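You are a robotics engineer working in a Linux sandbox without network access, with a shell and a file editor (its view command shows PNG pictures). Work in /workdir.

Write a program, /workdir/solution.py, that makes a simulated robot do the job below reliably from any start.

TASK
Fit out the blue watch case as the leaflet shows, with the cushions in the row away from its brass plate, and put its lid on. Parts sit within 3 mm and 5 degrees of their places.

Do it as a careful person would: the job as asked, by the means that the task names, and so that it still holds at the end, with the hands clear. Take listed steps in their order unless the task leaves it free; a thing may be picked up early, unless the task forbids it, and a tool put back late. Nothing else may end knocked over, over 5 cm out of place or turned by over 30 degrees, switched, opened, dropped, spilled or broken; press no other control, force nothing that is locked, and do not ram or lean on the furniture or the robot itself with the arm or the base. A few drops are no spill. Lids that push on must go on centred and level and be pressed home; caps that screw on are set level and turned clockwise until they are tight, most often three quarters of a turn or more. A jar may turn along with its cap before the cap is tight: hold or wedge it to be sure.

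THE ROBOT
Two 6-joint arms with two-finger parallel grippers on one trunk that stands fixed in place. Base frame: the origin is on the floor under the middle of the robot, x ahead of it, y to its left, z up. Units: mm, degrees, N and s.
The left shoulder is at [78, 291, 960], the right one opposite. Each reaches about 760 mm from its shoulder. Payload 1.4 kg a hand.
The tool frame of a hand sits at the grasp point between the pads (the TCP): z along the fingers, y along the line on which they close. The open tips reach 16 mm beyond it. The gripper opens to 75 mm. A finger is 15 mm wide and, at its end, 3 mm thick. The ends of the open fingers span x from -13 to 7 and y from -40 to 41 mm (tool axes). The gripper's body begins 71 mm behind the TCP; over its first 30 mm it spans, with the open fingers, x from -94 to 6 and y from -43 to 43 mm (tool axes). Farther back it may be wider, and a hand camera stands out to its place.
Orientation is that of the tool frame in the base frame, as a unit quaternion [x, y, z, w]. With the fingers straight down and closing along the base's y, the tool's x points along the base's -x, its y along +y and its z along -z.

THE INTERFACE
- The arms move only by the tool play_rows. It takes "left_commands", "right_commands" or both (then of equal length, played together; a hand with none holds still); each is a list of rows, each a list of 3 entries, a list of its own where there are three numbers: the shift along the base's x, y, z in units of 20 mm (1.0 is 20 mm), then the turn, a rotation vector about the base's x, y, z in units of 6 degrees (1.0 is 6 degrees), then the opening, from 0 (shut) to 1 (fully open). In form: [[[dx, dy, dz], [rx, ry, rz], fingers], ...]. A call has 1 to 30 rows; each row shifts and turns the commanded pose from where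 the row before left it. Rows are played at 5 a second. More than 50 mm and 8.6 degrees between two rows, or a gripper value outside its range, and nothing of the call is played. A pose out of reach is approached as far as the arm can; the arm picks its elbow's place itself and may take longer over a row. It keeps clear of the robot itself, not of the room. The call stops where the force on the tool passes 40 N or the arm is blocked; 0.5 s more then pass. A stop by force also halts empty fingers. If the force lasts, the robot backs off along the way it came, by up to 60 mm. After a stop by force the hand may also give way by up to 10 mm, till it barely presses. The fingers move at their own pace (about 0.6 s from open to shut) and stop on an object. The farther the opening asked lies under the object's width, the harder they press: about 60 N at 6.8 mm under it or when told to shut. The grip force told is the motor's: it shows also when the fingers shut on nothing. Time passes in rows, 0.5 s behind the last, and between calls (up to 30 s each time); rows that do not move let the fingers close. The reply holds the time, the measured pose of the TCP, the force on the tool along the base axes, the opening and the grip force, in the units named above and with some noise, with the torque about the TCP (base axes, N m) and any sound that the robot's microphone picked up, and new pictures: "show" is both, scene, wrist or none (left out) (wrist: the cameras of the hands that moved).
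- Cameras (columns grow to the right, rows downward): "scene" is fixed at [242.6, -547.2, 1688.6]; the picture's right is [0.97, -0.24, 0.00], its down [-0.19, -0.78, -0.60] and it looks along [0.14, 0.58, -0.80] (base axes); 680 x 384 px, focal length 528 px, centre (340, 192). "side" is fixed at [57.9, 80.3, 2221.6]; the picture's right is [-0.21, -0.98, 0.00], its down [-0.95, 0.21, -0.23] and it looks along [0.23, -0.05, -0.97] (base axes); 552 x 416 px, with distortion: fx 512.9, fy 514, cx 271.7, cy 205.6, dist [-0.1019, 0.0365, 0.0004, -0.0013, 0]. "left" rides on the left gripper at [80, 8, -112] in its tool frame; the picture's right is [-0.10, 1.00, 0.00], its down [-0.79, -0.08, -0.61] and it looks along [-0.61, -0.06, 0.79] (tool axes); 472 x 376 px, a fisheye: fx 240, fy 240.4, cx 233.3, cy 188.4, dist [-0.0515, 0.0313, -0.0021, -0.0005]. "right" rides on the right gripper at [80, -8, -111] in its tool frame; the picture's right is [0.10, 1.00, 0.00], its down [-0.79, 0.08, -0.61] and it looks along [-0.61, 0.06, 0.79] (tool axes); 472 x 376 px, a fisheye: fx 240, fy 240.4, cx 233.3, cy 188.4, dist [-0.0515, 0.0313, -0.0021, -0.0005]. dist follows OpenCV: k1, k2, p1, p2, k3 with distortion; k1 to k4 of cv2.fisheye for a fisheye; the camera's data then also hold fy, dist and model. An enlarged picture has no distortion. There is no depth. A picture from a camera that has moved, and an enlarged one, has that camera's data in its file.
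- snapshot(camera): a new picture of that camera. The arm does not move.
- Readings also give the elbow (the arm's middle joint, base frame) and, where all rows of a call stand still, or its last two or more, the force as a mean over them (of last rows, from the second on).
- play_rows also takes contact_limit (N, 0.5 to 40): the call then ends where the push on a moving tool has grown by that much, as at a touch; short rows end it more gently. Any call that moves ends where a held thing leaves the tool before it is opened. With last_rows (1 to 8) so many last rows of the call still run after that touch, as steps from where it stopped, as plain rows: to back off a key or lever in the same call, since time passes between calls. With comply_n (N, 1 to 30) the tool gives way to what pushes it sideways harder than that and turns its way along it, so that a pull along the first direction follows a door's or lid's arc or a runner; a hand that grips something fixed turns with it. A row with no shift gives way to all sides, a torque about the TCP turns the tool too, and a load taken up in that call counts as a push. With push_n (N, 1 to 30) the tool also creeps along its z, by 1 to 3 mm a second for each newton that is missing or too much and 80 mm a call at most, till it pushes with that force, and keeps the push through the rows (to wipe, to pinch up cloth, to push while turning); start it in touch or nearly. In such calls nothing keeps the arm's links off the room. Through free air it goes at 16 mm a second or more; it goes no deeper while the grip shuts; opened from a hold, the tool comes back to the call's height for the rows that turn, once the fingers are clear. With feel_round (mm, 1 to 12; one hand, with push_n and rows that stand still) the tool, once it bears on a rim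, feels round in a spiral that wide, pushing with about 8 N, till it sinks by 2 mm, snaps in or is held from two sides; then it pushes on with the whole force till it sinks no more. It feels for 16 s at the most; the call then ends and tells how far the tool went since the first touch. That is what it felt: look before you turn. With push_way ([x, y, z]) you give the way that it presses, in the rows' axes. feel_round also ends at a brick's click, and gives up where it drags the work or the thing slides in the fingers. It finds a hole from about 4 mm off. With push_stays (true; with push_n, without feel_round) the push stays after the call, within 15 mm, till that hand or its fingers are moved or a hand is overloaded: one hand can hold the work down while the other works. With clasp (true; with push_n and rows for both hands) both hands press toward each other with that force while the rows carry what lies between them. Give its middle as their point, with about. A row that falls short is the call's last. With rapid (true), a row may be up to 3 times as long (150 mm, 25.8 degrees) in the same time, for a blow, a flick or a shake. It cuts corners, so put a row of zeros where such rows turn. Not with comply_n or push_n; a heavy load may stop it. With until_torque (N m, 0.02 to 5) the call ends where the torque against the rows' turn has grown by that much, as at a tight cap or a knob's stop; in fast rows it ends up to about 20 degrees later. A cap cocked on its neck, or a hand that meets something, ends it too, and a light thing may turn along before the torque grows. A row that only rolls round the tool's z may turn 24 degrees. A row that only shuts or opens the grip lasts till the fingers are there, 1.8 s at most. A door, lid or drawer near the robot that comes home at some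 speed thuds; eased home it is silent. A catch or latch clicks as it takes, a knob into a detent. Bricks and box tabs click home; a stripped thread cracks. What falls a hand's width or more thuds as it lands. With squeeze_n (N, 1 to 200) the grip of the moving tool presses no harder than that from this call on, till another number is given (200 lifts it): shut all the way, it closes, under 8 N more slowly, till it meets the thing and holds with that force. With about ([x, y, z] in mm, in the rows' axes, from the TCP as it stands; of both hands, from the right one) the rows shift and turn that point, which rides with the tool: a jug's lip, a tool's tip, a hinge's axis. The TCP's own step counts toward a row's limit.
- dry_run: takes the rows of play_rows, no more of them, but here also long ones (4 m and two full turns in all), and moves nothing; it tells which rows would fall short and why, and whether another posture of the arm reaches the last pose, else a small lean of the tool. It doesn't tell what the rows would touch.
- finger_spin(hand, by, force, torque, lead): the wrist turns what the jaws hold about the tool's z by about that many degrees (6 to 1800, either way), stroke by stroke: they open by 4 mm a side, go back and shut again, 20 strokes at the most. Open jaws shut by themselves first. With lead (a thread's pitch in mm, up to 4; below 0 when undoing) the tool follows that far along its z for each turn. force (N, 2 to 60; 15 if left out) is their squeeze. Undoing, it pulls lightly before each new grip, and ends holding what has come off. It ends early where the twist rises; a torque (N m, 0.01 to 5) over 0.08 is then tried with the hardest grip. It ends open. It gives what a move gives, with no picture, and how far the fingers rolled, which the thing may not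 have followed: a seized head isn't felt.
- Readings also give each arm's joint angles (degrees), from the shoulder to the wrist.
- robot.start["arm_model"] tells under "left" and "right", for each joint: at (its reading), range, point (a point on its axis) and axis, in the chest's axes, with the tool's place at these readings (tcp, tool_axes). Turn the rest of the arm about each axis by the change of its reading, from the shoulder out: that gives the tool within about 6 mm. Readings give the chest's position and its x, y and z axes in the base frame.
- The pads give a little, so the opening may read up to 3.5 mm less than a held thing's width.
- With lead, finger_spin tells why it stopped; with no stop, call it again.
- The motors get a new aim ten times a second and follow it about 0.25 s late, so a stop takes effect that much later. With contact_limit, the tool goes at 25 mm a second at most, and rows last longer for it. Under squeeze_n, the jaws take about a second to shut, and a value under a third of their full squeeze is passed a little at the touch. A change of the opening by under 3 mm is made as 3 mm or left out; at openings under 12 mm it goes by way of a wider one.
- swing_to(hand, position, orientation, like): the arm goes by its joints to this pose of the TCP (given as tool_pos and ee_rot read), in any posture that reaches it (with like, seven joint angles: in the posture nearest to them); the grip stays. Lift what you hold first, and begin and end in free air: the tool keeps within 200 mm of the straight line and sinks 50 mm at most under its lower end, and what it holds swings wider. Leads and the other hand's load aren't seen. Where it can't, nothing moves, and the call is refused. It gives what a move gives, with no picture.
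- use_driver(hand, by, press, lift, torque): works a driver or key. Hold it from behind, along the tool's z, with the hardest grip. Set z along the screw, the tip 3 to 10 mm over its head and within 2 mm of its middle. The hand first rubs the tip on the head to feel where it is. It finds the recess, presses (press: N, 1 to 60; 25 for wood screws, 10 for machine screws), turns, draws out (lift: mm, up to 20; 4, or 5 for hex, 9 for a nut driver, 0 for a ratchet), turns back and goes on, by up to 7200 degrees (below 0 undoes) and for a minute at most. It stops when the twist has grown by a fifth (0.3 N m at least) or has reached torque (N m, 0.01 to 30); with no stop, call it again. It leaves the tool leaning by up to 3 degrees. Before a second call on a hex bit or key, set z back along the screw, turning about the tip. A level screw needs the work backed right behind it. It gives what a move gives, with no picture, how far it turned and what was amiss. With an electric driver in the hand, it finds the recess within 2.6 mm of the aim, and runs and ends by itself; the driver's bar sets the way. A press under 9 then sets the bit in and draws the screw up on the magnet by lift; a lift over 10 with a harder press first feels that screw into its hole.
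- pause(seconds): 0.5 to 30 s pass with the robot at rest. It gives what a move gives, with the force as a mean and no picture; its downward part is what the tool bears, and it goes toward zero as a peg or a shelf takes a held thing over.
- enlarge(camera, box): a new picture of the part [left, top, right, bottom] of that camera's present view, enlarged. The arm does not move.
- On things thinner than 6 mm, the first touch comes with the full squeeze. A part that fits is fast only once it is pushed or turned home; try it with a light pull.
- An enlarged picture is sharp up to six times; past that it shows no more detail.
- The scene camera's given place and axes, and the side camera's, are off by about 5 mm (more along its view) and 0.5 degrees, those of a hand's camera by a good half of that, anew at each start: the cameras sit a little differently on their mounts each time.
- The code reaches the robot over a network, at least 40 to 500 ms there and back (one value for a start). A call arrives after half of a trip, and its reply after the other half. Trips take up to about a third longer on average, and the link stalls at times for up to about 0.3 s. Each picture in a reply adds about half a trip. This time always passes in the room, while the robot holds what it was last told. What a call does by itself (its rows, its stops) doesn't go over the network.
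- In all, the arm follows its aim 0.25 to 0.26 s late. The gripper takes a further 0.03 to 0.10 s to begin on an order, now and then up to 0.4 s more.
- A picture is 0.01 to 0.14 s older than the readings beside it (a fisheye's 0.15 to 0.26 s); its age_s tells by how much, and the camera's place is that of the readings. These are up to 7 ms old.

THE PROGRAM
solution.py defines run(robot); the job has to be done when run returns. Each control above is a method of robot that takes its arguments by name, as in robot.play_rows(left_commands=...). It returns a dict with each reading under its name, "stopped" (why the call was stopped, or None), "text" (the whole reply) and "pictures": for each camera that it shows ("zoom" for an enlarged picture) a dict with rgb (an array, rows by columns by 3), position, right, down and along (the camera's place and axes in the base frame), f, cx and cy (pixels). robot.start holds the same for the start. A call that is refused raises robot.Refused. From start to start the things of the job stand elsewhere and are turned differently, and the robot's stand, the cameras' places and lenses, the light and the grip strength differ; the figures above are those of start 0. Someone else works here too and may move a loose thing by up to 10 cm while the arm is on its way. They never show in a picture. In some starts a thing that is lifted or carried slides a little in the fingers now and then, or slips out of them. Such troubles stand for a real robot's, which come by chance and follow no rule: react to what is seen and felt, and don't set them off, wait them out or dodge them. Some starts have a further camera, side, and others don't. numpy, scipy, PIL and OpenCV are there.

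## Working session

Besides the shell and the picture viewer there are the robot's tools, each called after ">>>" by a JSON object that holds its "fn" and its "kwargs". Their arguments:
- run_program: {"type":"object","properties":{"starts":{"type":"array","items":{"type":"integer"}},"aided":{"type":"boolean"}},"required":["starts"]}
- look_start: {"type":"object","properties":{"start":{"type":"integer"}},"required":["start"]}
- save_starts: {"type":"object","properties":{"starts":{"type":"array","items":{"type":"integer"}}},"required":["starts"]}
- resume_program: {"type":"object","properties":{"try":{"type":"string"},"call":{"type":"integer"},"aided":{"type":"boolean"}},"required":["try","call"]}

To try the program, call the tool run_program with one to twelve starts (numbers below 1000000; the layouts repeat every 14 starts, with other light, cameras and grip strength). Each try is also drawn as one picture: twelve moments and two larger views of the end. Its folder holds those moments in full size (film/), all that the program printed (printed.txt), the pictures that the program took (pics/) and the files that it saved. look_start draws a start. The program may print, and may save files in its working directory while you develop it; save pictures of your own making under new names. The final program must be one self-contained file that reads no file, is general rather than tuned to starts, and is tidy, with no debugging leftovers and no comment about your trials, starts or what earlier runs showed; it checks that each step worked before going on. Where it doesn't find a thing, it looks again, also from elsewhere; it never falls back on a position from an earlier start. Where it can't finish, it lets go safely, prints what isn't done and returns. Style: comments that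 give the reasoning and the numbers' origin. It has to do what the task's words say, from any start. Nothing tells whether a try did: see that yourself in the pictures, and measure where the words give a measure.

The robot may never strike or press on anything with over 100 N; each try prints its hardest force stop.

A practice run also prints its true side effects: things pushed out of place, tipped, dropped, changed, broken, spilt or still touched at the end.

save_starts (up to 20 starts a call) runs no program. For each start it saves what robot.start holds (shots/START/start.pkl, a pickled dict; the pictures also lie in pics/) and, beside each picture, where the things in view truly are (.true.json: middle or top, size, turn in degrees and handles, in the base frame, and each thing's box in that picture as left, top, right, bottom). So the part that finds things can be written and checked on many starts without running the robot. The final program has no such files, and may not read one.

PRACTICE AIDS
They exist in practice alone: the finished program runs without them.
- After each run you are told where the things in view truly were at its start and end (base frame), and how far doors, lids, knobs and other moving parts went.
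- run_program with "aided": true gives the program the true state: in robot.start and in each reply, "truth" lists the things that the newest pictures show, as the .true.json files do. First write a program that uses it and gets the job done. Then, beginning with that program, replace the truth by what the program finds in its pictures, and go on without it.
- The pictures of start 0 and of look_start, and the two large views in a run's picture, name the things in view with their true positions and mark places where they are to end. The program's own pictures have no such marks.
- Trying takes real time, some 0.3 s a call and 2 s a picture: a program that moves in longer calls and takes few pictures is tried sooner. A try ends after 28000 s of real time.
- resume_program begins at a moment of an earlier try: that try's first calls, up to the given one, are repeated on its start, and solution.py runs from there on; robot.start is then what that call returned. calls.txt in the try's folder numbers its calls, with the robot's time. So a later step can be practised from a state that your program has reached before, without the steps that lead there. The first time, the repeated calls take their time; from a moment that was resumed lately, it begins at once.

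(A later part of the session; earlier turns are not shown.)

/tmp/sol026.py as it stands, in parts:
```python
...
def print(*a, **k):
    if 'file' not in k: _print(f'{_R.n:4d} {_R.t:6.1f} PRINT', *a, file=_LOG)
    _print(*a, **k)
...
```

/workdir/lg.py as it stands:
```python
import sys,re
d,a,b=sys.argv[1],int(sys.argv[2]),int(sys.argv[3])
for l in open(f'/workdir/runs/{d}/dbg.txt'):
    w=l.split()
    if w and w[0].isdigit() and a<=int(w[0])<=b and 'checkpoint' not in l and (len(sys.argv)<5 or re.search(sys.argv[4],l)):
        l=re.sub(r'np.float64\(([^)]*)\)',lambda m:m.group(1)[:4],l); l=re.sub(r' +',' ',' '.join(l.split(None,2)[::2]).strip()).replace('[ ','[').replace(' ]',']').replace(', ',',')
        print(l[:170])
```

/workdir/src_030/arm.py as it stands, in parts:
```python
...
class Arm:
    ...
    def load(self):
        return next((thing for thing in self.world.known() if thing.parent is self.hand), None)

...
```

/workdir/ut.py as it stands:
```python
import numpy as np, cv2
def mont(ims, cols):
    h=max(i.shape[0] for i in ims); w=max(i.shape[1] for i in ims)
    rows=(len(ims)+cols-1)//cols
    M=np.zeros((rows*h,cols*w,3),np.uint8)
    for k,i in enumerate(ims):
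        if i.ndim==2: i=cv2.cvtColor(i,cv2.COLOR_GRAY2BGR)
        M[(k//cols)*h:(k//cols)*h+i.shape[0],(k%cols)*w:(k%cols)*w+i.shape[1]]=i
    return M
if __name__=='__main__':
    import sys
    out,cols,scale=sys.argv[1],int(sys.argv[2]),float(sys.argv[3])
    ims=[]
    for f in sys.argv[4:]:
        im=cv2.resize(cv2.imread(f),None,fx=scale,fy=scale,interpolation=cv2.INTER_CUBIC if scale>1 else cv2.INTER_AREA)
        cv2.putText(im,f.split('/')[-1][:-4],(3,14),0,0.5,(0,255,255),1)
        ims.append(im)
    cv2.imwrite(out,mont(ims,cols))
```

>>> {"fn": "run_program", "kwargs": {"starts": [304,309,310,311,313,314,315,316,317,319]}}

```text
start 304: the program ran to its end; ended at 1957 s after 670 calls; force stops 0; side effects: case cushion2 on the floor; picture: runs/030_start304/film.png
truly, at the start (base frame, mm): watch case middle [569.0, 110.0, 758.0], turned -91.0 degrees; long divider middle [436.0, 110.0, 762.0], turned -90.0 degrees; short divider middle [404.0, 110.0, 762.0], turned -90.0 degrees; short divider middle [372.0, 110.0, 762.0], turned -90.0 degrees; short divider middle [340.0, 110.0, 762.0], turned -90.0 degrees; watch cushion middle [553.0, -68.0, 761.0], turned -75.0 degrees; watch cushion middle [606.0, -261.0, 761.0], turned 54.0 degrees; watch cushion middle [625.0, -147.0, 761.0], turned 129.0 degrees; watch cushion middle [372.0, -252.0, 761.0], turned 74.0 degrees; ring roll middle [420.0, -135.0, 760.0], turned -68.0 degrees; ring roll middle [332.0, -67.0, 760.0], turned 116.0 degrees; ring roll middle [431.0, -60.0, 760.0], turned -144.0 degrees; cufflink pad middle [347.0, 229.0, 760.0], turned 122.0 degrees; stud coffer middle [501.0, -148.0, 761.0], turned -176.0 degrees; case lid middle [434.0, 377.0, 767.0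], turned -10.0 degrees; divider holder middle [388.0, 110.0, 749.0], turned -90.0 degrees
truly, at the end (base frame, mm): watch case middle [524.0, 150.0, 758.0], turned -82.0 degrees; long divider middle [524.0, 150.0, 760.0], turned -82.0 degrees; short divider middle [524.0, 150.0, 760.0], turned 8.0 degrees; short divider middle [516.0, 210.0, 760.0], turned 8.0 degrees; short divider middle [532.0, 91.0, 760.0], turned 8.0 degrees; watch cushion middle [550.0, 184.0, 767.0], turned 97.0 degrees; watch cushion middle [557.0, 123.0, 767.0], turned -82.0 degrees; watch cushion middle [494.0, -1092.0, 22.0], turned 59.0 degrees; watch cushion middle [541.0, 244.0, 767.0], turned 98.0 degrees; ring roll middle [420.0, -135.0, 760.0], turned -68.0 degrees; ring roll middle [332.0, -67.0, 760.0], turned 116.0 degrees; ring roll middle [431.0, -60.0, 760.0], turned -144.0 degrees; cufflink pad middle [347.0, 229.0, 760.0], turned 122.0 degrees; stud coffer middle [501.0, -148.0, 762.0], turned -176.0 degrees; case lid middle [434.0, 377.0, 767.0], turned -10.0 degrees; thumb nut middle [400.0, 575.0, 747.0], turned -90.0 degrees
Setback: dev drop.
The cushion has slipped out of the hand.
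Setback: not found: cushion.
Setback: not found: cushion.
Setback: not found: cushion.
Setback: not found: cushion.
Setback: not found: cushion.
Setback: not found: cushion.
Not in place: cushion, roll, roll, roll, pad, coffer, lid.

start 309: the program ran to its end; ended at 1584 s after 975 calls; force stops 0; side effects: none; picture: runs/030_start309/film.png
truly, at the start (base frame, mm): watch case middle [555.0, 133.0, 758.0], turned -96.0 degrees; long divider middle [406.0, 95.0, 762.0], turned -91.0 degrees; short divider middle [374.0, 95.0, 762.0], turned -91.0 degrees; short divider middle [343.0, 96.0, 762.0], turned -91.0 degrees; short divider middle [311.0, 96.0, 762.0], turned -91.0 degrees; watch cushion middle [348.0, -244.0, 761.0], turned 7.0 degrees; watch cushion middle [531.0, -88.0, 761.0], turned -9.0 degrees; watch cushion middle [523.0, -169.0, 761.0], turned 166.0 degrees; watch cushion middle [724.0, -149.0, 761.0], turned -91.0 degrees; ring roll middle [665.0, -83.0, 760.0], turned -83.0 degrees; ring roll middle [411.0, -256.0, 760.0], turned 12.0 degrees; ring roll middle [410.0, -141.0, 760.0], turned -6.0 degrees; cufflink pad middle [602.0, -174.0, 760.0], turned 0.0 degrees; stud coffer middle [351.0, -103.0, 761.0], turned -103.0 degrees; case lid middle [535.0, 413.0, 767.0], turned 86.0 degrees; divider holder middle [358.0, 95.0, 749.0], turned -91.0 degrees
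truly, at the end (base frame, mm): watch case middle [505.0, 141.0, 758.0], turned -86.0 degrees; long divider middle [506.0, 141.0, 760.0], turned -86.0 degrees; short divider middle [502.0, 200.0, 760.0], turned 4.0 degrees; short divider middle [506.0, 140.0, 760.0], turned 4.0 degrees; short divider middle [510.0, 81.0, 760.0], turned 4.0 degrees; watch cushion middle [534.0, 173.0, 767.0], turned 93.0 degrees; watch cushion middle [538.0, 113.0, 767.0], turned 94.0 degrees; watch cushion middle [530.0, 229.0, 767.0], turned -84.0 degrees; watch cushion middle [542.0, 53.0, 767.0], turned 94.0 degrees; ring roll middle [470.0, 228.0, 766.0], turned -84.0 degrees; ring roll middle [472.0, 209.0, 766.0], turned -86.0 degrees; ring roll middle [468.0, 246.0, 766.0], turned 96.0 degrees; cufflink pad middle [475.0, 169.0, 766.0], turned 4.0 degrees; stud coffer middle [482.0, 50.0, 767.0], turned -176.0 degrees; case lid middle [507.0, 140.0, 796.0], turned -86.0 degrees; thumb nut middle [400.0, 575.0, 747.0], turned -90.0 degrees
Setback: dev drop.
The cushion has slipped out of the hand.
Setback: dev drop.
The pad has slipped out of the hand.
Setback: dev drop.
The roll has slipped out of the hand.
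Setback: dev drop.
The coffer has slipped out of the hand.
Setback: dev drop.
The lid has slipped out of the hand.
The case is fitted out and its lid is on.

start 310: the program ran to its end; ended at 1585 s after 894 calls; force stops 0; side effects: none; picture: runs/030_start310/film.png
truly, at the start (base frame, mm): watch case middle [545.0, 114.0, 758.0], turned -89.0 degrees; long divider middle [447.0, 154.0, 762.0], turned -91.0 degrees; short divider middle [415.0, 154.0, 762.0], turned -91.0 degrees; short divider middle [383.0, 155.0, 762.0], turned -91.0 degrees; short divider middle [351.0, 155.0, 762.0], turned -91.0 degrees; watch cushion middle [492.0, -57.0, 761.0], turned 99.0 degrees; watch cushion middle [720.0, -190.0, 761.0], turned -82.0 degrees; watch cushion middle [628.0, -76.0, 761.0], turned -93.0 degrees; watch cushion middle [479.0, -243.0, 761.0], turned -119.0 degrees; ring roll middle [640.0, -245.0, 760.0], turned -19.0 degrees; ring roll middle [451.0, -129.0, 760.0], turned 175.0 degrees; ring roll middle [569.0, -198.0, 760.0], turned -94.0 degrees; cufflink pad middle [344.0, -58.0, 760.0], turned -177.0 degrees; stud coffer middle [333.0, -246.0, 761.0], turned 16.0 degrees; case lid middle [541.0, 407.0, 767.0], turned -4.0 degrees; divider holder middle [399.0, 154.0, 749.0], turned -91.0 degrees
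truly, at the end (base frame, mm): watch case middle [547.0, 113.0, 758.0], turned -90.0 degrees; long divider middle [548.0, 113.0, 760.0], turned -90.0 degrees; short divider middle [548.0, 173.0, 760.0], turned 0.0 degrees; short divider middle [548.0, 113.0, 760.0], turned 0.0 degrees; short divider middle [548.0, 53.0, 760.0], turned 0.0 degrees; watch cushion middle [578.0, 23.0, 767.0], turned -90.0 degrees; watch cushion middle [578.0, 82.0, 767.0], turned -91.0 degrees; watch cushion middle [577.0, 143.0, 767.0], turned -90.0 degrees; ring roll middle [517.0, 203.0, 766.0], turned 90.0 degrees; ring roll middle [517.0, 222.0, 766.0], turned -90.0 degrees; ring roll middle [518.0, 185.0, 766.0], turned -89.0 degrees; cufflink pad middle [518.0, 144.0, 766.0], turned -179.0 degrees; stud coffer middle [519.0, 24.0, 767.0], turned 90.0 degrees; case lid middle [549.0, 112.0, 796.0], turned -90.0 degrees; thumb nut middle [400.0, 575.0, 747.0], turned -90.0 degrees; thumb nut middle [400.0, 635.0, 747.0], turned -90.0 degrees
Setback: the cushion has been moved.
Setback: dev drop.
The cushion has slipped out of the hand.
Setback: the cushion lies on its side.
Setback: dev drop.
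The roll has slipped out of the hand.
Setback: stopped in row 6 (left hand): the held thing left the tool; the commanded pose is now the measured one.
The coffer has slipped out of the hand.
Setback: dev drop.
The lid has slipped out of the hand.
The case is fitted out and its lid is on.

start 311: the program ran to its end; ended at 1790 s after 1024 calls; force stops 0; side effects: none; picture: runs/030_start311/film.png
truly, at the start (base frame, mm): watch case middle [564.0, 156.0, 758.0], turned -101.0 degrees; long divider middle [417.0, 134.0, 762.0], turned -97.0 degrees; short divider middle [385.0, 138.0, 762.0], turned -97.0 degrees; short divider middle [353.0, 141.0, 762.0], turned -97.0 degrees; short divider middle [322.0, 145.0, 762.0], turned -97.0 degrees; watch cushion middle [681.0, -65.0, 761.0], turned -58.0 degrees; watch cushion middle [361.0, -175.0, 761.0], turned 18.0 degrees; watch cushion middle [449.0, -136.0, 761.0], turned 130.0 degrees; watch cushion middle [705.0, -177.0, 761.0], turned -159.0 degrees; ring roll middle [579.0, -209.0, 760.0], turned -114.0 degrees; ring roll middle [577.0, -36.0, 760.0], turned -129.0 degrees; ring roll middle [604.0, -140.0, 760.0], turned 112.0 degrees; cufflink pad middle [345.0, 275.0, 760.0], turned -30.0 degrees; stud coffer middle [403.0, -50.0, 761.0], turned 72.0 degrees; case lid middle [470.0, 421.0, 767.0], turned -8.0 degrees; divider holder middle [369.0, 139.0, 749.0], turned -97.0 degrees
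truly, at the end (base frame, mm): watch case middle [517.0, 162.0, 758.0], turned -100.0 degrees; long divider middle [518.0, 162.0, 760.0], turned -100.0 degrees; short divider middle [527.0, 222.0, 760.0], turned -10.0 degrees; short divider middle [517.0, 162.0, 760.0], turned -10.0 degrees; short divider middle [507.0, 103.0, 760.0], turned -10.0 degrees; watch cushion middle [542.0, 128.0, 767.0], turned -100.0 degrees; watch cushion middle [562.0, 246.0, 767.0], turned 80.0 degrees; watch cushion middle [552.0, 187.0, 767.0], turned -100.0 degrees; watch cushion middle [532.0, 71.0, 767.0], turned -100.0 degrees; ring roll middle [500.0, 238.0, 766.0], turned 80.0 degrees; ring roll middle [507.0, 274.0, 766.0], turned 80.0 degrees; ring roll middle [504.0, 256.0, 766.0], turned -100.0 degrees; cufflink pad middle [492.0, 197.0, 766.0], turned -100.0 degrees; stud coffer middle [472.0, 78.0, 767.0], turned 80.0 degrees; case lid middle [518.0, 161.0, 796.0], turned 80.0 degrees; thumb nut middle [400.0, 625.0, 747.0], turned -90.0 degrees
Setback: dev drop.
The cushion has slipped out of the hand.
Setback: the cushion is not where it was.
Setback: no hand can take the cushion to its place.
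Setback: no hand can take the cushion to its place.
Setback: the cushion lies on its side.
Setback: no hand can take the cushion to its place.
Setback: the cushion lies on its side.
Setback: no hand can take the cushion to its place.
Setback: no hand can take the cushion to its place.
Setback: the cushion is not where it was.
Setback: the cushion lies on its side.
Setback: dev drop.
The roll has slipped out of the hand.
Setback: dev drop.
The pad has slipped out of the hand.
The case is fitted out and its lid is on.

start 313: the program ran to its end; ended at 1535 s after 853 calls; force stops 0; side effects: none; picture: runs/030_start313/film.png
truly, at the start (base frame, mm): watch case middle [593.0, 111.0, 758.0], turned -90.0 degrees; long divider middle [483.0, 108.0, 762.0], turned -96.0 degrees; short divider middle [451.0, 112.0, 762.0], turned -96.0 degrees; short divider middle [419.0, 115.0, 762.0], turned -96.0 degrees; short divider middle [387.0, 118.0, 762.0], turned -96.0 degrees; watch cushion middle [546.0, -63.0, 761.0], turned -9.0 degrees; watch cushion middle [463.0, -127.0, 761.0], turned -143.0 degrees; watch cushion middle [675.0, -96.0, 761.0], turned 152.0 degrees; watch cushion middle [673.0, -191.0, 761.0], turned 176.0 degrees; ring roll middle [410.0, -247.0, 760.0], turned -41.0 degrees; ring roll middle [535.0, -138.0, 760.0], turned -13.0 degrees; ring roll middle [651.0, -269.0, 760.0], turned -65.0 degrees; cufflink pad middle [413.0, -40.0, 760.0], turned -153.0 degrees; stud coffer middle [491.0, -230.0, 761.0], turned 148.0 degrees; case lid middle [541.0, 408.0, 767.0], turned 29.0 degrees; divider holder middle [435.0, 113.0, 749.0], turned -96.0 degrees
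truly, at the end (base frame, mm): watch case middle [583.0, 171.0, 758.0], turned -83.0 degrees; long divider middle [583.0, 171.0, 760.0], turned -83.0 degrees; short divider middle [576.0, 231.0, 760.0], turned 7.0 degrees; short divider middle [583.0, 170.0, 760.0], turned 7.0 degrees; short divider middle [591.0, 111.0, 760.0], turned 7.0 degrees; watch cushion middle [609.0, 204.0, 767.0], turned -82.0 degrees; watch cushion middle [601.0, 263.0, 767.0], turned -83.0 degrees; watch cushion middle [625.0, 85.0, 767.0], turned 97.0 degrees; watch cushion middle [617.0, 145.0, 767.0], turned -82.0 degrees; ring roll middle [540.0, 275.0, 766.0], turned -83.0 degrees; ring roll middle [544.0, 238.0, 766.0], turned 97.0 degrees; ring roll middle [542.0, 257.0, 766.0], turned -83.0 degrees; cufflink pad middle [550.0, 197.0, 766.0], turned -173.0 degrees; stud coffer middle [566.0, 78.0, 767.0], turned -172.0 degrees; case lid middle [584.0, 170.0, 796.0], turned -83.0 degrees; thumb nut middle [450.0, 575.0, 747.0], turned -90.0 degrees
Setback: dev drop.
The cushion has slipped out of the hand.
Setback: dev drop.
The roll has slipped out of the hand.
Setback: dev drop.
The coffer has slipped out of the hand.
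Setback: dev drop.
The lid has slipped out of the hand.
The case is fitted out and its lid is on.

start 314: the program ran to its end; ended at 2546 s after 948 calls; force stops 0; side effects: none; picture: runs/030_start314/film.png
truly, at the start (base frame, mm): watch case middle [547.0, 129.0, 758.0], turned -84.0 degrees; long divider middle [436.0, 110.0, 762.0], turned -90.0 degrees; short divider middle [404.0, 110.0, 762.0], turned -90.0 degrees; short divider middle [372.0, 110.0, 762.0], turned -90.0 degrees; short divider middle [340.0, 110.0, 762.0], turned -90.0 degrees; watch cushion middle [610.0, -63.0, 761.0], turned 179.0 degrees; watch cushion middle [519.0, -120.0, 761.0], turned -51.0 degrees; watch cushion middle [629.0, -135.0, 761.0], turned 71.0 degrees; watch cushion middle [607.0, -227.0, 761.0], turned -78.0 degrees; ring roll middle [401.0, -19.0, 760.0], turned -5.0 degrees; ring roll middle [454.0, -226.0, 760.0], turned -94.0 degrees; ring roll middle [344.0, -166.0, 760.0], turned -100.0 degrees; cufflink pad middle [338.0, -240.0, 760.0], turned 177.0 degrees; stud coffer middle [428.0, -108.0, 761.0], turned 5.0 degrees; case lid middle [461.0, 379.0, 767.0], turned -13.0 degrees; thumb nut middle [400.0, 575.0, 747.0], turned -90.0 degrees
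truly, at the end (base frame, mm): watch case middle [539.0, 130.0, 758.0], turned -85.0 degrees; long divider middle [540.0, 130.0, 760.0], turned -85.0 degrees; short divider middle [539.0, 130.0, 760.0], turned 5.0 degrees; short divider middle [534.0, 190.0, 760.0], turned 5.0 degrees; short divider middle [545.0, 70.0, 760.0], turned 5.0 degrees; watch cushion middle [572.0, 102.0, 767.0], turned -85.0 degrees; watch cushion middle [561.0, 223.0, 767.0], turned 95.0 degrees; watch cushion middle [577.0, 42.0, 767.0], turned 95.0 degrees; watch cushion middle [567.0, 160.0, 767.0], turned 95.0 degrees; ring roll middle [500.0, 236.0, 766.0], turned 95.0 degrees; ring roll middle [502.0, 218.0, 766.0], turned -85.0 degrees; ring roll middle [504.0, 199.0, 766.0], turned 95.0 degrees; cufflink pad middle [371.0, -204.0, 767.0], turned -145.0 degrees; stud coffer middle [428.0, -108.0, 761.0], turned 5.0 degrees; case lid middle [461.0, 379.0, 767.0], turned -13.0 degrees; thumb nut middle [400.0, 575.0, 747.0], turned -90.0 degrees
Setback: dev drop.
The cushion has slipped out of the hand.
Setback: dev drop.
The roll has slipped out of the hand.
Setback: not found: pad.
Setback: not found: pad.
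Setback: not found: pad.
Setback: not found: pad.
Setback: not found: pad.
Setback: not found: pad.
Not in place: pad, coffer, lid.

start 315: the program ran to its end; ended at 1844 s after 648 calls; force stops 0; side effects: case cushion3 on the floor; picture: runs/030_start315/film.png
truly, at the start (base frame, mm): watch case middle [590.0, 19.0, 758.0], turned -86.0 degrees; long divider middle [444.0, -8.0, 762.0], turned -67.0 degrees; short divider middle [415.0, -20.0, 762.0], turned -67.0 degrees; short divider middle [385.0, -33.0, 762.0], turned -67.0 degrees; short divider middle [356.0, -45.0, 762.0], turned -67.0 degrees; watch cushion middle [729.0, -311.0, 761.0], turned 102.0 degrees; watch cushion middle [650.0, -271.0, 761.0], turned -4.0 degrees; watch cushion middle [653.0, -195.0, 761.0], turned -107.0 degrees; watch cushion middle [489.0, -362.0, 761.0], turned 34.0 degrees; ring roll middle [357.0, -277.0, 760.0], turned -32.0 degrees; ring roll middle [567.0, -252.0, 760.0], turned -101.0 degrees; ring roll middle [367.0, -168.0, 760.0], turned -177.0 degrees; cufflink pad middle [461.0, -180.0, 760.0], turned 69.0 degrees; stud coffer middle [373.0, -360.0, 761.0], turned 157.0 degrees; case lid middle [470.0, 307.0, 767.0], turned -54.0 degrees; divider holder middle [400.0, -27.0, 749.0], turned -67.0 degrees
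truly, at the end (base frame, mm): watch case middle [532.0, 29.0, 758.0], turned -75.0 degrees; long divider middle [532.0, 29.0, 760.0], turned -75.0 degrees; short divider middle [517.0, 87.0, 760.0], turned 15.0 degrees; short divider middle [533.0, 29.0, 760.0], turned -165.0 degrees; short divider middle [548.0, -29.0, 760.0], turned -165.0 degrees; watch cushion middle [569.0, 8.0, 767.0], turned 106.0 degrees; watch cushion middle [553.0, 67.0, 767.0], turned 103.0 degrees; watch cushion middle [539.0, 124.0, 767.0], turned -75.0 degrees; ring roll middle [357.0, -277.0, 760.0], turned -32.0 degrees; ring roll middle [567.0, -252.0, 760.0], turned -101.0 degrees; ring roll middle [367.0, -168.0, 760.0], turned -177.0 degrees; cufflink pad middle [462.0, -175.0, 760.0], turned 68.0 degrees; stud coffer middle [373.0, -360.0, 761.0], turned 157.0 degrees; case lid middle [470.0, 307.0, 767.0], turned -54.0 degrees; thumb nut middle [400.0, 475.0, 747.0], turned -90.0 degrees; thumb nut middle [400.0, 535.0, 747.0], turned -90.0 degrees
Setback: dev drop.
The cushion has slipped out of the hand.
Setback: not found: cushion.
Setback: not found: cushion.
Setback: the cushion is not where it was.
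Setback: not found: cushion.
Setback: not found: cushion.
Setback: not found: cushion.
Not in place: cushion, roll, roll, roll, pad, coffer, lid.

start 316: the program ran to its end; ended at 1429 s after 737 calls; force stops 0; side effects: none; picture: runs/030_start316/film.png
truly, at the start (base frame, mm): watch case middle [609.0, 54.0, 758.0], turned -80.0 degrees; long divider middle [457.0, 58.0, 762.0], turned -92.0 degrees; short divider middle [425.0, 59.0, 762.0], turned -92.0 degrees; short divider middle [393.0, 60.0, 762.0], turned -92.0 degrees; short divider middle [361.0, 61.0, 762.0], turned -92.0 degrees; watch cushion middle [473.0, -309.0, 761.0], turned 87.0 degrees; watch cushion middle [550.0, -177.0, 761.0], turned 27.0 degrees; watch cushion middle [556.0, -326.0, 761.0], turned -91.0 degrees; watch cushion middle [711.0, -294.0, 761.0], turned 75.0 degrees; ring roll middle [483.0, -158.0, 760.0], turned -4.0 degrees; ring roll middle [390.0, -89.0, 760.0], turned 46.0 degrees; ring roll middle [720.0, -192.0, 760.0], turned 58.0 degrees; cufflink pad middle [385.0, -288.0, 760.0], turned 64.0 degrees; stud coffer middle [408.0, -202.0, 761.0], turned -92.0 degrees; case lid middle [531.0, 355.0, 767.0], turned 131.0 degrees; divider holder middle [409.0, 59.0, 749.0], turned -92.0 degrees
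truly, at the end (base frame, mm): watch case middle [539.0, 78.0, 758.0], turned -89.0 degrees; long divider middle [540.0, 78.0, 760.0], turned -89.0 degrees; short divider middle [539.0, 137.0, 760.0], turned 1.0 degrees; short divider middle [540.0, 77.0, 760.0], turned 1.0 degrees; short divider middle [541.0, 18.0, 760.0], turned 1.0 degrees; watch cushion middle [568.0, 169.0, 767.0], turned -89.0 degrees; watch cushion middle [569.0, 109.0, 767.0], turned 91.0 degrees; watch cushion middle [571.0, 48.0, 767.0], turned -88.0 degrees; watch cushion middle [572.0, -13.0, 767.0], turned 91.0 degrees; ring roll middle [509.0, 148.0, 766.0], turned 92.0 degrees; ring roll middle [509.0, 186.0, 766.0], turned 91.0 degrees; ring roll middle [688.0, -211.0, 749.0], turned -91.0 degrees; cufflink pad middle [385.0, -288.0, 760.0], turned 64.0 degrees; stud coffer middle [408.0, -202.0, 761.0], turned -92.0 degrees; case lid middle [531.0, 355.0, 767.0], turned 131.0 degrees; thumb nut middle [450.0, 525.0, 747.0], turned -90.0 degrees
Setback: the cushion has been moved.
Setback: dev drop.
The cushion has slipped out of the hand.
Setback: dev drop.
The roll has slipped out of the hand.
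Setback: no hand can take the roll to its place.
Setback: no hand can take the roll to its place.
Setback: no hand can take the roll to its place.
Setback: no hand can take the roll to its place.
Setback: no hand can take the roll to its place.
Setback: no hand can take the roll to its place.
Setback: no hand can take the roll to its place.
Setback: no hand can take the roll to its place.
Setback: no hand can take the roll to its place.
Setback: no hand can take the roll to its place.
Setback: no hand can take the roll to its place.
Setback: no hand can take the roll to its place.
Setback: no hand can take the roll to its place.
Setback: no hand can take the roll to its place.
Setback: no hand can take the roll to its place.
Not in place: roll, pad, coffer, lid.

start 317: the program ran to its end; ended at 1385 s after 551 calls; force stops 0; side effects: none; picture: runs/030_start317/film.png
truly, at the start (base frame, mm): watch case middle [569.0, 21.0, 758.0], turned -94.0 degrees; long divider middle [423.0, 56.0, 762.0], turned -103.0 degrees; short divider middle [392.0, 63.0, 762.0], turned -103.0 degrees; short divider middle [361.0, 71.0, 762.0], turned -103.0 degrees; short divider middle [329.0, 78.0, 762.0], turned -103.0 degrees; watch cushion middle [479.0, -155.0, 761.0], turned -82.0 degrees; watch cushion middle [370.0, -341.0, 761.0], turned 172.0 degrees; watch cushion middle [621.0, -164.0, 761.0], turned 144.0 degrees; watch cushion middle [568.0, -253.0, 761.0], turned -85.0 degrees; ring roll middle [375.0, -182.0, 760.0], turned -78.0 degrees; ring roll middle [564.0, -346.0, 760.0], turned -30.0 degrees; ring roll middle [664.0, -342.0, 760.0], turned 129.0 degrees; cufflink pad middle [336.0, -96.0, 760.0], turned 18.0 degrees;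 stud coffer middle [370.0, -247.0, 761.0], turned -14.0 degrees; case lid middle [485.0, 311.0, 767.0], turned 21.0 degrees; thumb nut middle [400.0, 475.0, 747.0], turned -90.0 degrees
truly, at the end (base frame, mm): watch case middle [512.0, 11.0, 758.0], turned -102.0 degrees; long divider middle [513.0, 11.0, 760.0], turned -102.0 degrees; short divider middle [526.0, 70.0, 760.0], turned -13.0 degrees; short divider middle [513.0, 11.0, 760.0], turned -12.0 degrees; short divider middle [500.0, -47.0, 760.0], turned 168.0 degrees; watch cushion middle [562.0, 93.0, 767.0], turned 78.0 degrees; watch cushion middle [183.0, 107.0, 68.0], turned 63.0 degrees; watch cushion middle [536.0, -25.0, 767.0], turned 78.0 degrees; watch cushion middle [548.0, 32.0, 767.0], turned 77.0 degrees; ring roll middle [375.0, -182.0, 760.0], turned -78.0 degrees; ring roll middle [564.0, -346.0, 760.0], turned -30.0 degrees; ring roll middle [664.0, -342.0, 760.0], turned 129.0 degrees; cufflink pad middle [336.0, -96.0, 760.0], turned 18.0 degrees; stud coffer middle [370.0, -247.0, 761.0], turned -14.0 degrees; case lid middle [485.0, 311.0, 767.0], turned 21.0 degrees; thumb nut middle [400.0, 475.0, 747.0], turned -90.0 degrees
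Setback: dev drop.
The cushion has slipped out of the hand.
Setback: not found: cushion.
Setback: not found: cushion.
Setback: no hand can take the cushion to its place.
Setback: no hand can take the cushion to its place.
Setback: no hand can take the cushion to its place.
Setback: no hand can take the cushion to its place.
Setback: no hand can take the cushion to its place.
Setback: no hand can take the cushion to its place.
Setback: no hand can take the cushion to its place.
Setback: no hand can take the cushion to its place.
Setback: no hand can take the cushion to its place.
Setback: no hand can take the cushion to its place.
Not in place: cushion, roll, roll, roll, pad, coffer, lid.

start 319: the program ran to its end; ended at 2088 s after 1138 calls; force stops 0; side effects: none; picture: runs/030_start319/film.png
truly, at the start (base frame, mm): watch case middle [669.0, -6.0, 758.0], turned -124.0 degrees; long divider middle [591.0, 122.0, 762.0], turned -131.0 degrees; short divider middle [567.0, 143.0, 762.0], turned -131.0 degrees; short divider middle [543.0, 164.0, 762.0], turned -131.0 degrees; short divider middle [518.0, 185.0, 762.0], turned -131.0 degrees; watch cushion middle [582.0, -173.0, 761.0], turned -128.0 degrees; watch cushion middle [675.0, -351.0, 761.0], turned -26.0 degrees; watch cushion middle [482.0, -156.0, 761.0], turned -98.0 degrees; watch cushion middle [476.0, -343.0, 761.0], turned 124.0 degrees; ring roll middle [349.0, 34.0, 760.0], turned -157.0 degrees; ring roll middle [335.0, -161.0, 760.0], turned 156.0 degrees; ring roll middle [407.0, -84.0, 760.0], turned -72.0 degrees; cufflink pad middle [426.0, 65.0, 760.0], turned -96.0 degrees; stud coffer middle [299.0, -95.0, 761.0], turned 135.0 degrees; case lid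 middle [792.0, 222.0, 767.0], turned -41.0 degrees; divider holder middle [555.0, 153.0, 749.0], turned -131.0 degrees
truly, at the end (base frame, mm): watch case middle [539.0, -178.0, 758.0], turned -105.0 degrees; long divider middle [540.0, -178.0, 760.0], turned -105.0 degrees; short divider middle [556.0, -120.0, 760.0], turned 165.0 degrees; short divider middle [540.0, -178.0, 760.0], turned 165.0 degrees; short divider middle [525.0, -235.0, 760.0], turned 165.0 degrees; watch cushion middle [561.0, -214.0, 767.0], turned -106.0 degrees; watch cushion middle [546.0, -270.0, 767.0], turned 76.0 degrees; watch cushion middle [593.0, -99.0, 767.0], turned -107.0 degrees; watch cushion middle [577.0, -156.0, 767.0], turned 75.0 degrees; ring roll middle [535.0, -82.0, 766.0], turned 75.0 degrees; ring roll middle [540.0, -65.0, 766.0], turned 75.0 degrees; ring roll middle [530.0, -100.0, 766.0], turned 75.0 degrees; cufflink pad middle [520.0, -142.0, 766.0], turned 165.0 degrees; stud coffer middle [488.0, -256.0, 767.0], turned -105.0 degrees; case lid middle [541.0, -177.0, 796.0], turned -105.0 degrees
Setback: dev drop.
The cushion has slipped out of the hand.
Setback: dev drop.
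The roll has slipped out of the hand.
Setback: dev drop.
The pad has slipped out of the hand.
Setback: dev drop.
The coffer has slipped out of the hand.
The cushion sits badly, and is taken out again.
The cushion sits badly, and is taken out again.
The case is fitted out and its lid is on.
```

```bash
cd /workdir; for s in 304 315 317 316 314; do echo == $s; grep -E "MOVE|PRINT|search|lost" runs/030_start$s/dbg.txt | cut -c1-150 | grep -B2 -A7 "dev drop [a-z]" | head -40; done
```

```text
== 304
 292  471.2 === MOVE cushion left lean 20 seat 5 cost 0.63 from [377.1   7.8 740. ] to [-30.  30.   6.] wall 739
 329  531.5 === MOVE cushion right lean 28 seat None cost 3.63 from [ 616.3 -150.7  739. ] to [ 324.2 -156.2  740. ] wall 819
 340  554.2 PRINT dev drop cushion 11 [ 453.1 -161.9  819. ]
 344  563.5 PRINT Setback: dev drop.
 347  566.7 PRINT The cushion has slipped out of the hand.
 354  576.8 search cushion 2 24 0.05 [ 574.8 -420.7  776.7] [-2.8  7.3  6.2]
 357  588.8 search cushion 3 24 0.14 [ 573.4 -428.8  777. ] [ 5.2 -5.2  6.8]
 361  606.4 search cushion 4 24 0.05 [ 577.  -430.2  774.5] [2.9 4.4 8.5]
 365  627.3 search cushion 4 24 0.07 [ 534.6 -408.5  775.2] [ 7.1 -3.9  5.8]
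 368  646.1 search cushion 4 24 0.1 [ 610.1 -448.1  775.8] [ 6.2 -4.   6.7]
== 315
 178  311.8 === MOVE short divider right lean 35 seat 3 cost 1.09 from [348.3 -50.8 748.6] to [60.  0.  6.] wall 479
 224  387.7 === MOVE cushion right lean 10 seat None cost 4.03 from [ 477.  -371.4  739.9] to [376.3  74.8 740. ] wall 599
 234  408.3 PRINT dev drop cushion 6 [ 447.5 -237.2  815.1]
 238  417.7 PRINT Setback: dev drop.
 241  421.1 PRINT The cushion has slipped out of the hand.
 248  430.6 search cushion 2 24 0.17 [ 640.8 -447.3  774.4] [-1.2 -8.9  4.3]
 252  444.2 search cushion 3 24 0.08 [ 589.5 -446.3  776.1] [-3.3  6.8  6.5]
 255  459.9 search cushion 4 24 0.15 [ 579.9 -442.5  776.8] [-2.3 -7.8  5.8]
 258  479.6 search cushion 4 16 0.04 [ 609.7 -502.7  776.4] [ 6.7 -5.1  5.3]
 261  498.5 search cushion 4 16 0.04 [ 608.1 -503.9  776.1] [-2.2  8.9  4.1]
== 317
 246  430.6 === MOVE cushion left lean 28 seat 4 cost 4.18 from [381.9 -32.9 740. ] to [-90.  30.   6.] wall 662
 286  494.9 === MOVE cushion right lean 28 seat None cost 5.0 from [ 365.5 -350.2  740. ] to [355.  171.8 740. ] wall 753
 298  523.1 PRINT dev drop cushion 19 [358.7 143.8 812.6]
 302  532.5 PRINT Setback: dev drop.
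 304  534.7 PRINT The cushion has slipped out of the hand.
 312  549.0 search cushion 2 16 0.0 [724.4  46.2 775.1] [-5.6 -4.   7.3]
 315  559.9 search cushion 3 16 0.44 [485.1 469.1 765.2] [8.  5.9 1.5]
 319  576.9 search cushion 4 0 0
 323  595.4 search cushion 4 8 0.52 [497.9 473.2 761.8] [ 5.9 -1.9  7.9]
 326  611.3 search cushion 4 25 0.4 [693.2 590.  771.9] [ 5.3 -5.2  6.7]
== 316
 376  713.9 === MOVE cushion left lean 28 seat 6 cost 2.94 from [431.  -51.6 740. ] to [30. 30.  6.] wall 1015
 413  782.4 === MOVE cushion right lean 48 seat None cost 7.91 from [ 723.6 -291.1  739.3] to [ 656.6 -300.7  740. ] wall 1107
 424  807.9 PRINT dev drop cushion 8 [ 693.6 -291.2  815. ]
 428  818.0 PRINT Setback: dev drop.
 431  822.0 PRINT The cushion has slipped out of the hand.
 438  831.7 === MOVE cushion right lean 42 seat 7 cost 5.64 from [ 680.3 -287.6  740. ] to [90. 30.  6.] wall 1157
 475  895.1 === MOVE roll left lean 20 seat 8 cost 1.01 from [395.9 -86.6 740.3] to [-108.6  -30.     6. ] wall 1245
 516  974.2 === MOVE roll right lean 10 seat None cost 3.01 from [ 491.  -156.   740.3] to [424.3 -83.7 740. ] wall 1363
 536 1013.8 === MOVE roll left lean 20 seat 9 cost 0.76 from [428.6 -81.9 740. ] to [-71.4 -30.    6. ] wall 1415
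 576 1092.0 === MOVE roll right lean 54 seat None cost 11.0 from [ 729.4 -187.7  739.4] to [373.6 -44.4 740. ] wall 1535
 589 1119.2 PRINT dev drop roll 2 [ 696.1 -173.3  811.4]
 593 1127.7 PRINT Setback: dev drop.
 596 1131.7 PRINT The roll has slipped out of the hand.
 603 1141.5 search roll 2 10 1.0 [ 696.3 -206.7  749. ] [10.  0.  0.]
 603 1141.5 PRINT Setback: no hand can take the roll to its place.
 612 1160.8 search roll 2 8 1.0 [ 696.3 -206.9  749. ] [10.  0.  0.]
 612 1160.8 PRINT Setback: no hand can take the roll to its place.
 621 1179.5 search roll 2 8 1.0 [ 696.4 -207.   749. ] [10.  0.  0.]
== 314
 186  343.3 === MOVE short divider left lean 28 seat 3 cost 0.72 from [343.9 110.2 748.7] to [60.  0.  6.] wall 524
 232  422.9 === MOVE cushion right lean 20 seat None cost 3.36 from [ 524.1 -120.1  739.5] to [360.  -92.4 740. ] wall 646
 243  449.6 PRINT dev drop cushion 18 [376.9 -94.3 817.6]
 247  459.3 PRINT Setback: dev drop.
 250  462.9 PRINT The cushion has slipped out of the hand.
 253  468.5 lost roll [ 348.3 -167.7  740.5]
 256  473.6 search roll 2 8 0.0 [ 339.4 -188.4  761.6] [ 6.3 -2.8  7.2]
 260  482.5 search roll 3 16 0.85 [ 342.9 -187.3  749. ] [10. -0.  0.]
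 260  482.5 === MOVE roll right lean 54 seat None cost 8.24 from [ 343.3 -167.6  749. ] to [355.2  12.4 740. ] wall 722
 280  526.4 === MOVE cushion left lean 20 seat 4 cost 0.88 from [ 340.6 -118.6  740.1] to [-90.  30.   6.] wall 771
--
 569 1198.4 === MOVE roll left lean 20 seat 9 cost 0.88 from [360.   14.2 740. ] to [-71.4 -30.    6. ] wall 1826
 631 1303.4 === MOVE roll right lean 10 seat None cost 4.92 from [ 459.4 -227.8  740.5] to [ 357.9 -101.   740. ] wall 1984
 644 1330.9 PRINT dev drop roll 3 [ 445.1 -205.1  816.2]
 648 1339.0 PRINT Setback: dev drop.
 651 1342.7 PRINT The roll has slipped out of the hand.
 657 1350.4 === MOVE roll right lean 10 seat None cost 4.79 from [ 443.6 -205.2  740. ] to [ 350.5 -140.9  740. ] wall 2038
 678 1387.8 === MOVE roll left lean 20 seat 10 cost 2.51 from [ 350.9 -140.5  740. ] to [-90. -30.   6.] wall 2083
 719 1463.8 PRINT Setback: not found: pad.
 732 1486.0 search pad 2 24 0.13 [235.6 -77.1 781.6] [ 2.2 -7.9  5.7]
 736 1502.2 search pad 3 24 0.02 [ 334.3 -393.9  780.2] [-3.3 -8.6  3.9]
```

```bash
cd /workdir && ls runs/030_start304/film runs/030_start304/pics | head -40; python3 - <<'E'
import pickle
for s,a,b in ((304,338,348),(315,232,242),(317,296,305)):
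    for c in pickle.load(open(f'runs/030_start{s}/calls.pkl','rb')):
        if a<=c[0]<=b:
            r=c[3]; snd=[l for l in r.get('text','').split('\n') if 'sound' in l.lower() or 'thud' in l.lower()]
            print(s,c[0],c[1],r.get('t'),r.get('right_tool_pos'),r.get('right_finger_gap'),snd)
E
grep -E "lost|pad" runs/030_start314/dbg.txt | cut -c1-160 | head -40
```

```text
runs/030_start304/film:
00_0s.png
01_52s.png
02_101s.png
03_165s.png
04_258s.png
05_397s.png
06_625s.png
07_800s.png
08_1009s.png
09_1280s.png
10_1616s.png
11_1957s.png

runs/030_start304/pics:
000_left.json
000_left.png
000_right.json
000_right.png
000_scene.json
000_scene.png
000_side.json
000_side.png
003_left.json
003_left.png
007_left.json
007_left.png
014_right.json
014_right.png
017_right.json
017_right.png
021_right.json
021_right.png
025_right.json
025_right.png
031_left.json
031_left.png
037_left.json
037_left.png
043_left.json
304 338 snapshot None None None []
304 339 play_rows 551.3 [616.1, -145.3, 808.1] 40.5 []
304 340 play_rows 554.2 [459.8, -160.9, 863.1] 40.5 []
304 341 play_rows 555.4 [459.5, -160.9, 862.9] 52.4 []
304 342 pause 557.0 [459.5, -160.8, 863.0] 52.4 ['heard: thud']
304 343 play_rows 559.3 [459.5, -160.2, 908.8] 52.4 []
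304 344 play_rows 563.5 [459.5, -158.6, 911.7] 0.0 []
304 345 pause 564.6 [459.6, -158.8, 911.9] 0.0 []
304 346 pause 565.6 [459.6, -158.8, 911.9] 0.0 []
304 347 pause 566.7 [459.6, -158.8, 911.9] 0.0 []
304 348 play_rows 570.3 [478.4, -151.3, 996.6] 74.8 []
315 232 snapshot None None None []
315 233 play_rows 405.8 [489.8, -365.5, 804.8] 40.6 []
315 234 play_rows 408.3 [456.7, -227.4, 861.1] 40.6 []
315 235 play_rows 409.5 [455.9, -227.3, 860.7] 52.6 []
315 236 pause 411.1 [455.7, -227.0, 860.7] 52.6 ['heard: thud, thud, thud']
315 237 play_rows 413.6 [456.4, -227.2, 906.1] 52.6 []
315 238 play_rows 417.7 [457.4, -226.5, 909.9] 0.0 []
315 239 pause 418.8 [457.4, -226.5, 909.9] 0.0 []
315 240 pause 419.9 [457.4, -226.5, 909.9] 0.0 []
315 241 pause 421.1 [457.4, -226.5, 909.9] 0.0 []
315 242 play_rows 423.5 [412.3, -292.1, 967.9] 75.0 []
317 296 snapshot None None None []
317 297 play_rows 517.2 [368.3, -330.8, 800.4] 41.3 []
317 298 play_rows 523.1 [351.1, 151.5, 857.6] 41.3 []
317 299 play_rows 524.3 [351.0, 151.6, 857.9] 53.0 ['heard: thud']
317 300 pause 525.9 [351.0, 151.6, 857.9] 53.0 []
317 301 play_rows 528.3 [351.1, 151.8, 901.5] 53.0 []
317 302 play_rows 532.5 [350.6, 153.0, 908.6] 0.0 []
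317 303 pause 533.6 [350.6, 153.0, 908.5] 0.0 []
317 304 pause 534.7 [350.6, 153.0, 908.5] 0.0 []
317 305 play_rows 539.6 [275.7, -447.5, 977.7] 0.0 []
   6   14.2 lost case [599.4 193.4 740. ]
  20   41.4 refit no pad 0 (0.63, 31.37) (0.57, 31.37) [-0.  -0.3  0.  -0.   0.  -0.2]
  20   41.4 lost pad [ 343.1 -244.7  740. ]
 253  468.5 lost roll [ 348.3 -167.7  740.5]
 274  517.2 refit no pad 5 (0.04, 23.96) (0.35, 25.99) [ 2.9 10.5 -0.1 -0.   0.   1.5]
 284  538.4 refit no pad 5 (0.03, 32.42) (0.06, 32.24) [-1.  -1.4  0.   0.  -0.  -0.3]
 284  538.4 lost pad [ 341.8 -243.8  740.6]
 322  604.1 search pad 2 24 0.01 [ 370.8 -355.6  784.1] [-6.8  7.3 -1.3]
 325  617.8 search pad 3 24 0.0 [ 358.8 -377.7  783.6] [7.3 6.6 1.6]
 328  633.6 search pad 4 24 0.01 [ 400.  -373.2  784.7] [ 6.7  7.1 -2.3]
 332  654.5 search pad 4 24 0.01 [ 421.8 -366.7  778.1] [1.  6.7 7.4]
 335  675.4 search pad 4 24 0.12 [ 452.2 -349.2  786.3] [-7.6 -5.9 -2.6]
 339  698.9 search pad 4 24 0.21 [ 479.2 -350.7  779.4] [-7.  -6.6 -2.8]
 342  716.2 search pad 4 24 0.37 [ 385.5 -333.7  763.8] [-2.7  2.3  9.3]
 345  735.5 search pad 4 24 0.33 [ 447.9 -339.6  771.4] [-1.3 -4.8  8.7]
 348  754.8 search pad 4 24 0.33 [ 433.7 -334.7  772.6] [9.5 2.6 1.8]
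 351  772.9 search pad 4 24 0.49 [ 428.7 -326.1  773.5] [-2.8  7.   6.6]
 354  789.4 search pad 4 0 0
 719 1463.8 PRINT Setback: not found: pad.
 732 1486.0 search pad 2 24 0.13 [235.6 -77.1 781.6] [ 2.2 -7.9  5.7]
 736 1502.2 search pad 3 24 0.02 [ 334.3 -393.9  780.2] [-3.3 -8.6  3.9]
 739 1520.3 search pad 4 24 0.07 [ 402.7 -344.2  783.3] [-7.  -6.7  2.4]
 742 1541.0 search pad 4 24 0.0 [ 376.2 -367.5  779.2] [-2.3 -5.1  8.3]
 745 1561.3 search pad 4 16 0.01 [ 420.  -367.8  784.7] [4.5 8.1 3.7]
 749 1583.4 search pad 4 16 0.18 [ 416.  -347.   780.3] [-9.  -2.6 -3.4]
 752 1601.4 search pad 4 18 0.39 [ 446.8 -316.1  780.5] [-8.  -2.7  5.4]
 755 1619.8 search pad 4 24 0.22 [ 445.3 -337.3  771.1] [-3.7  4.8  8. ]
 758 1639.7 search pad 4 24 0.37 [ 403.9 -336.2  762.5] [-2.2  2.9  9.3]
 761 1658.8 search pad 4 24 0.0 [ 239.1 -111.9  767.4] [10. -0.  0.]
 764 1676.6 search pad 4 0 0
 764 1676.6 PRINT Setback: not found: pad.
 775 1705.5 search pad 2 24 0.02 [ 252.3 -333.5  783.8] [6.3 7.3 2.6]
 778 1719.2 search pad 3 24 0.01 [ 318.5 -380.4  783.8] [-4.6  8.   3.8]
 781 1736.7 search pad 4 24 0.07 [ 408.6 -350.5  776.7] [-6. -0.  8.]
 784 1755.8 search pad 4 24 0.01 [ 393.8 -361.6  773.2] [3.3 2.2 9.2]
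 787 1775.3 search pad 4 24 0.12 [ 456.6 -349.3  781.9] [-5.9  7.5 -3. ]
 791 1798.8 search pad 4 24 0.22 [ 454.  -342.1  772.9] [-7.3  6.6 -1.8]
 794 1818.2 search pad 4 24 0.49 [ 377.  -189.   778.2] [-6.5  7.6  0.3]
 798 1838.9 search pad 4 24 0.34 [ 445.4 -334.1  772.5] [-4.9 -1.9 -8.5]
 801 1857.1 search pad 4 24 0.36 [ 440.2 -336.4  768.4] [ 3.2 -1.4  9.3]
```

View /workdir/runs/030_start314/film.png

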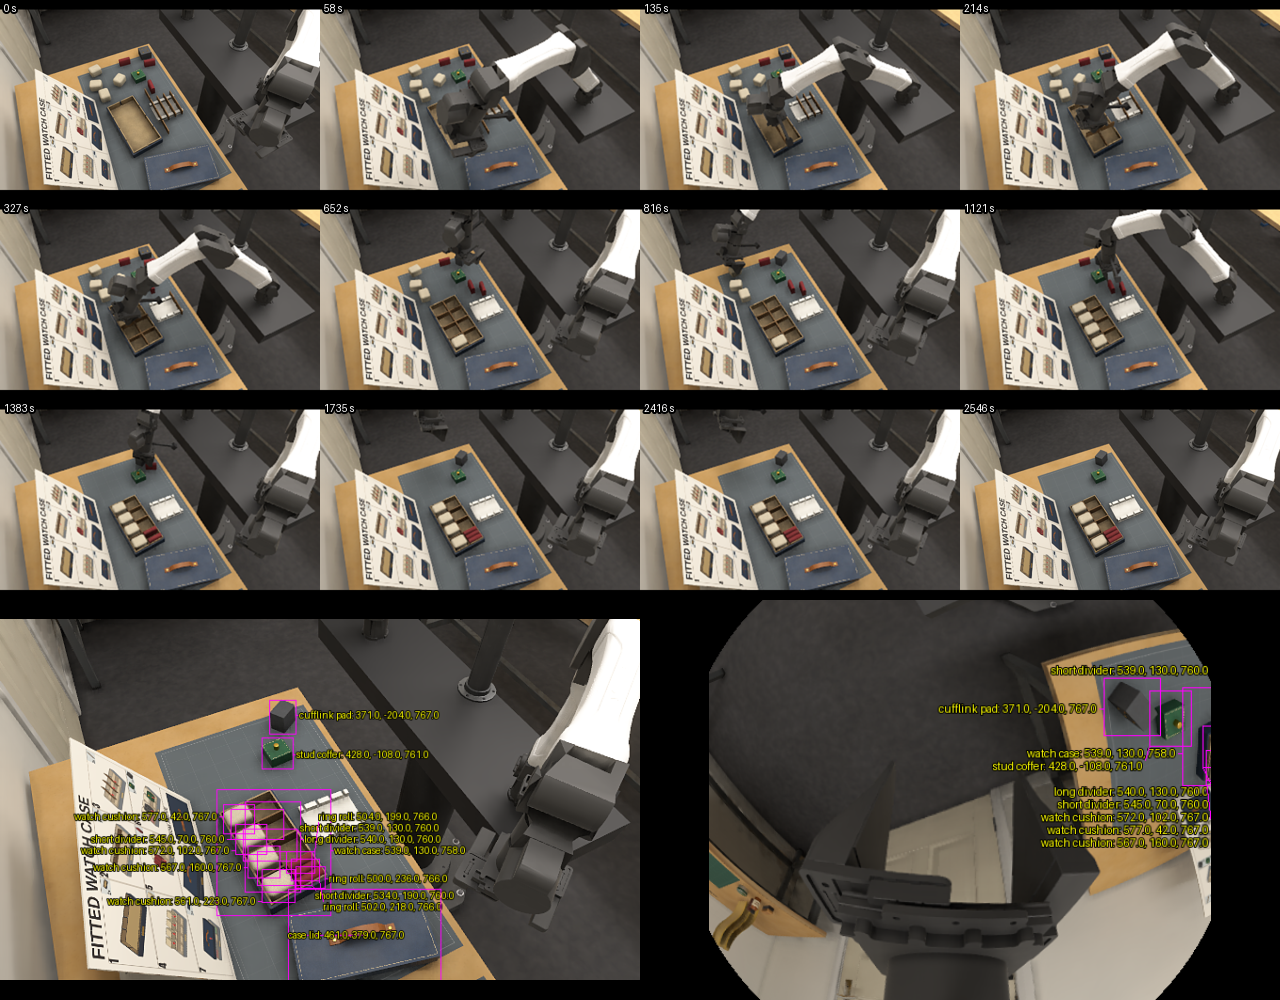

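```bash
cd /workdir && python3 lg.py 030_start314 250 286 | cut -c1-190; ls runs/030_start314/o02[5-8]*; python3 ut.py v/p314.png 3 0.66 runs/030_start314/o02[67]*.jpg
```

```text
250 PRINT The cushion has slipped out of the hand.
253 refit no roll 9 (0.0,49.37) (0.49,57.73) [-8.4 -9.4 -0.1 0. -0.3 5.6]
253 lost roll [348.3 -167.7 740.5]
256 search roll 2 8 0.0 [339.4 -188.4 761.6] [6.3 -2.8 7.2]
260 search roll 3 16 0.85 [342.9 -187.3 749.] [10. -0. 0.]
260 overturn roll 0.1 -0.46
260 overturn roll 0.46 0.46
260 overturn roll 0.46 0.72
260 === MOVE roll right lean 54 seat None cost 8.24 from [343.3 -167.6 749.] to [355.2 12.4 740.] wall 722
263 overturn roll 0.72 1.36
265 grip error [-0.1 0.7 2.3 0.1 -0.3 -0.1] [1. 0. 0.]
269 gap 54.2 55 in hand [-1.1 -0. 2. 0.4 -0.5 0.1]
274 held [0. 0.1 -0. -0.9 -0.2 0.7] (0.85,43.4) gap 54.2
274 refit TAKEN cushion 4 (0.59,50.95) (0.78,51.06) [1.7 -0.3 -0. -0. 0. -2.3]
274 refit no cushion 10 (0.57,18.24) (0.6,15.27) [-0.3 -1.3 -0. -0.1 -0.1 -2.1]
274 refit no pad 5 (0.04,23.96) (0.35,25.99) [2.9 10.5 -0.1 -0. 0. 1.5]
276 put down at [3.9 1.1 1.7 0.1 -0.4 -0.1]
280 refit no cushion 31 (0.65,26.22) (0.67,27.04) [2.8 -1. 0. -0. -0.1 -3.5]
280 refit no cushion 22 (0.4,17.02) (0.44,17.4) [2.1 -2.6 0. 0. -0. 2.3]
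280 === MOVE cushion left lean 20 seat 4 cost 0.88 from [340.6 -118.6 740.1] to [-90. 30. 6.] wall 771
284 refit no pad 5 (0.03,32.42) (0.06,32.24) [-1. -1.4 0. 0. -0. -0.3]
284 lost pad [341.8 -243.8 740.6]
286 grip error [-2.6 0.4 -0.2 0.1 0.1 -0.1] [0.5 -0. -0.]
runs/030_start314/o0253.jpg
runs/030_start314/o0256.jpg
runs/030_start314/o0260.jpg
runs/030_start314/o0263.jpg
runs/030_start314/o0269.jpg
runs/030_start314/o0274.jpg
runs/030_start314/o0280.jpg
runs/030_start314/o0284.jpg
runs/030_start314/o0289.jpg
```

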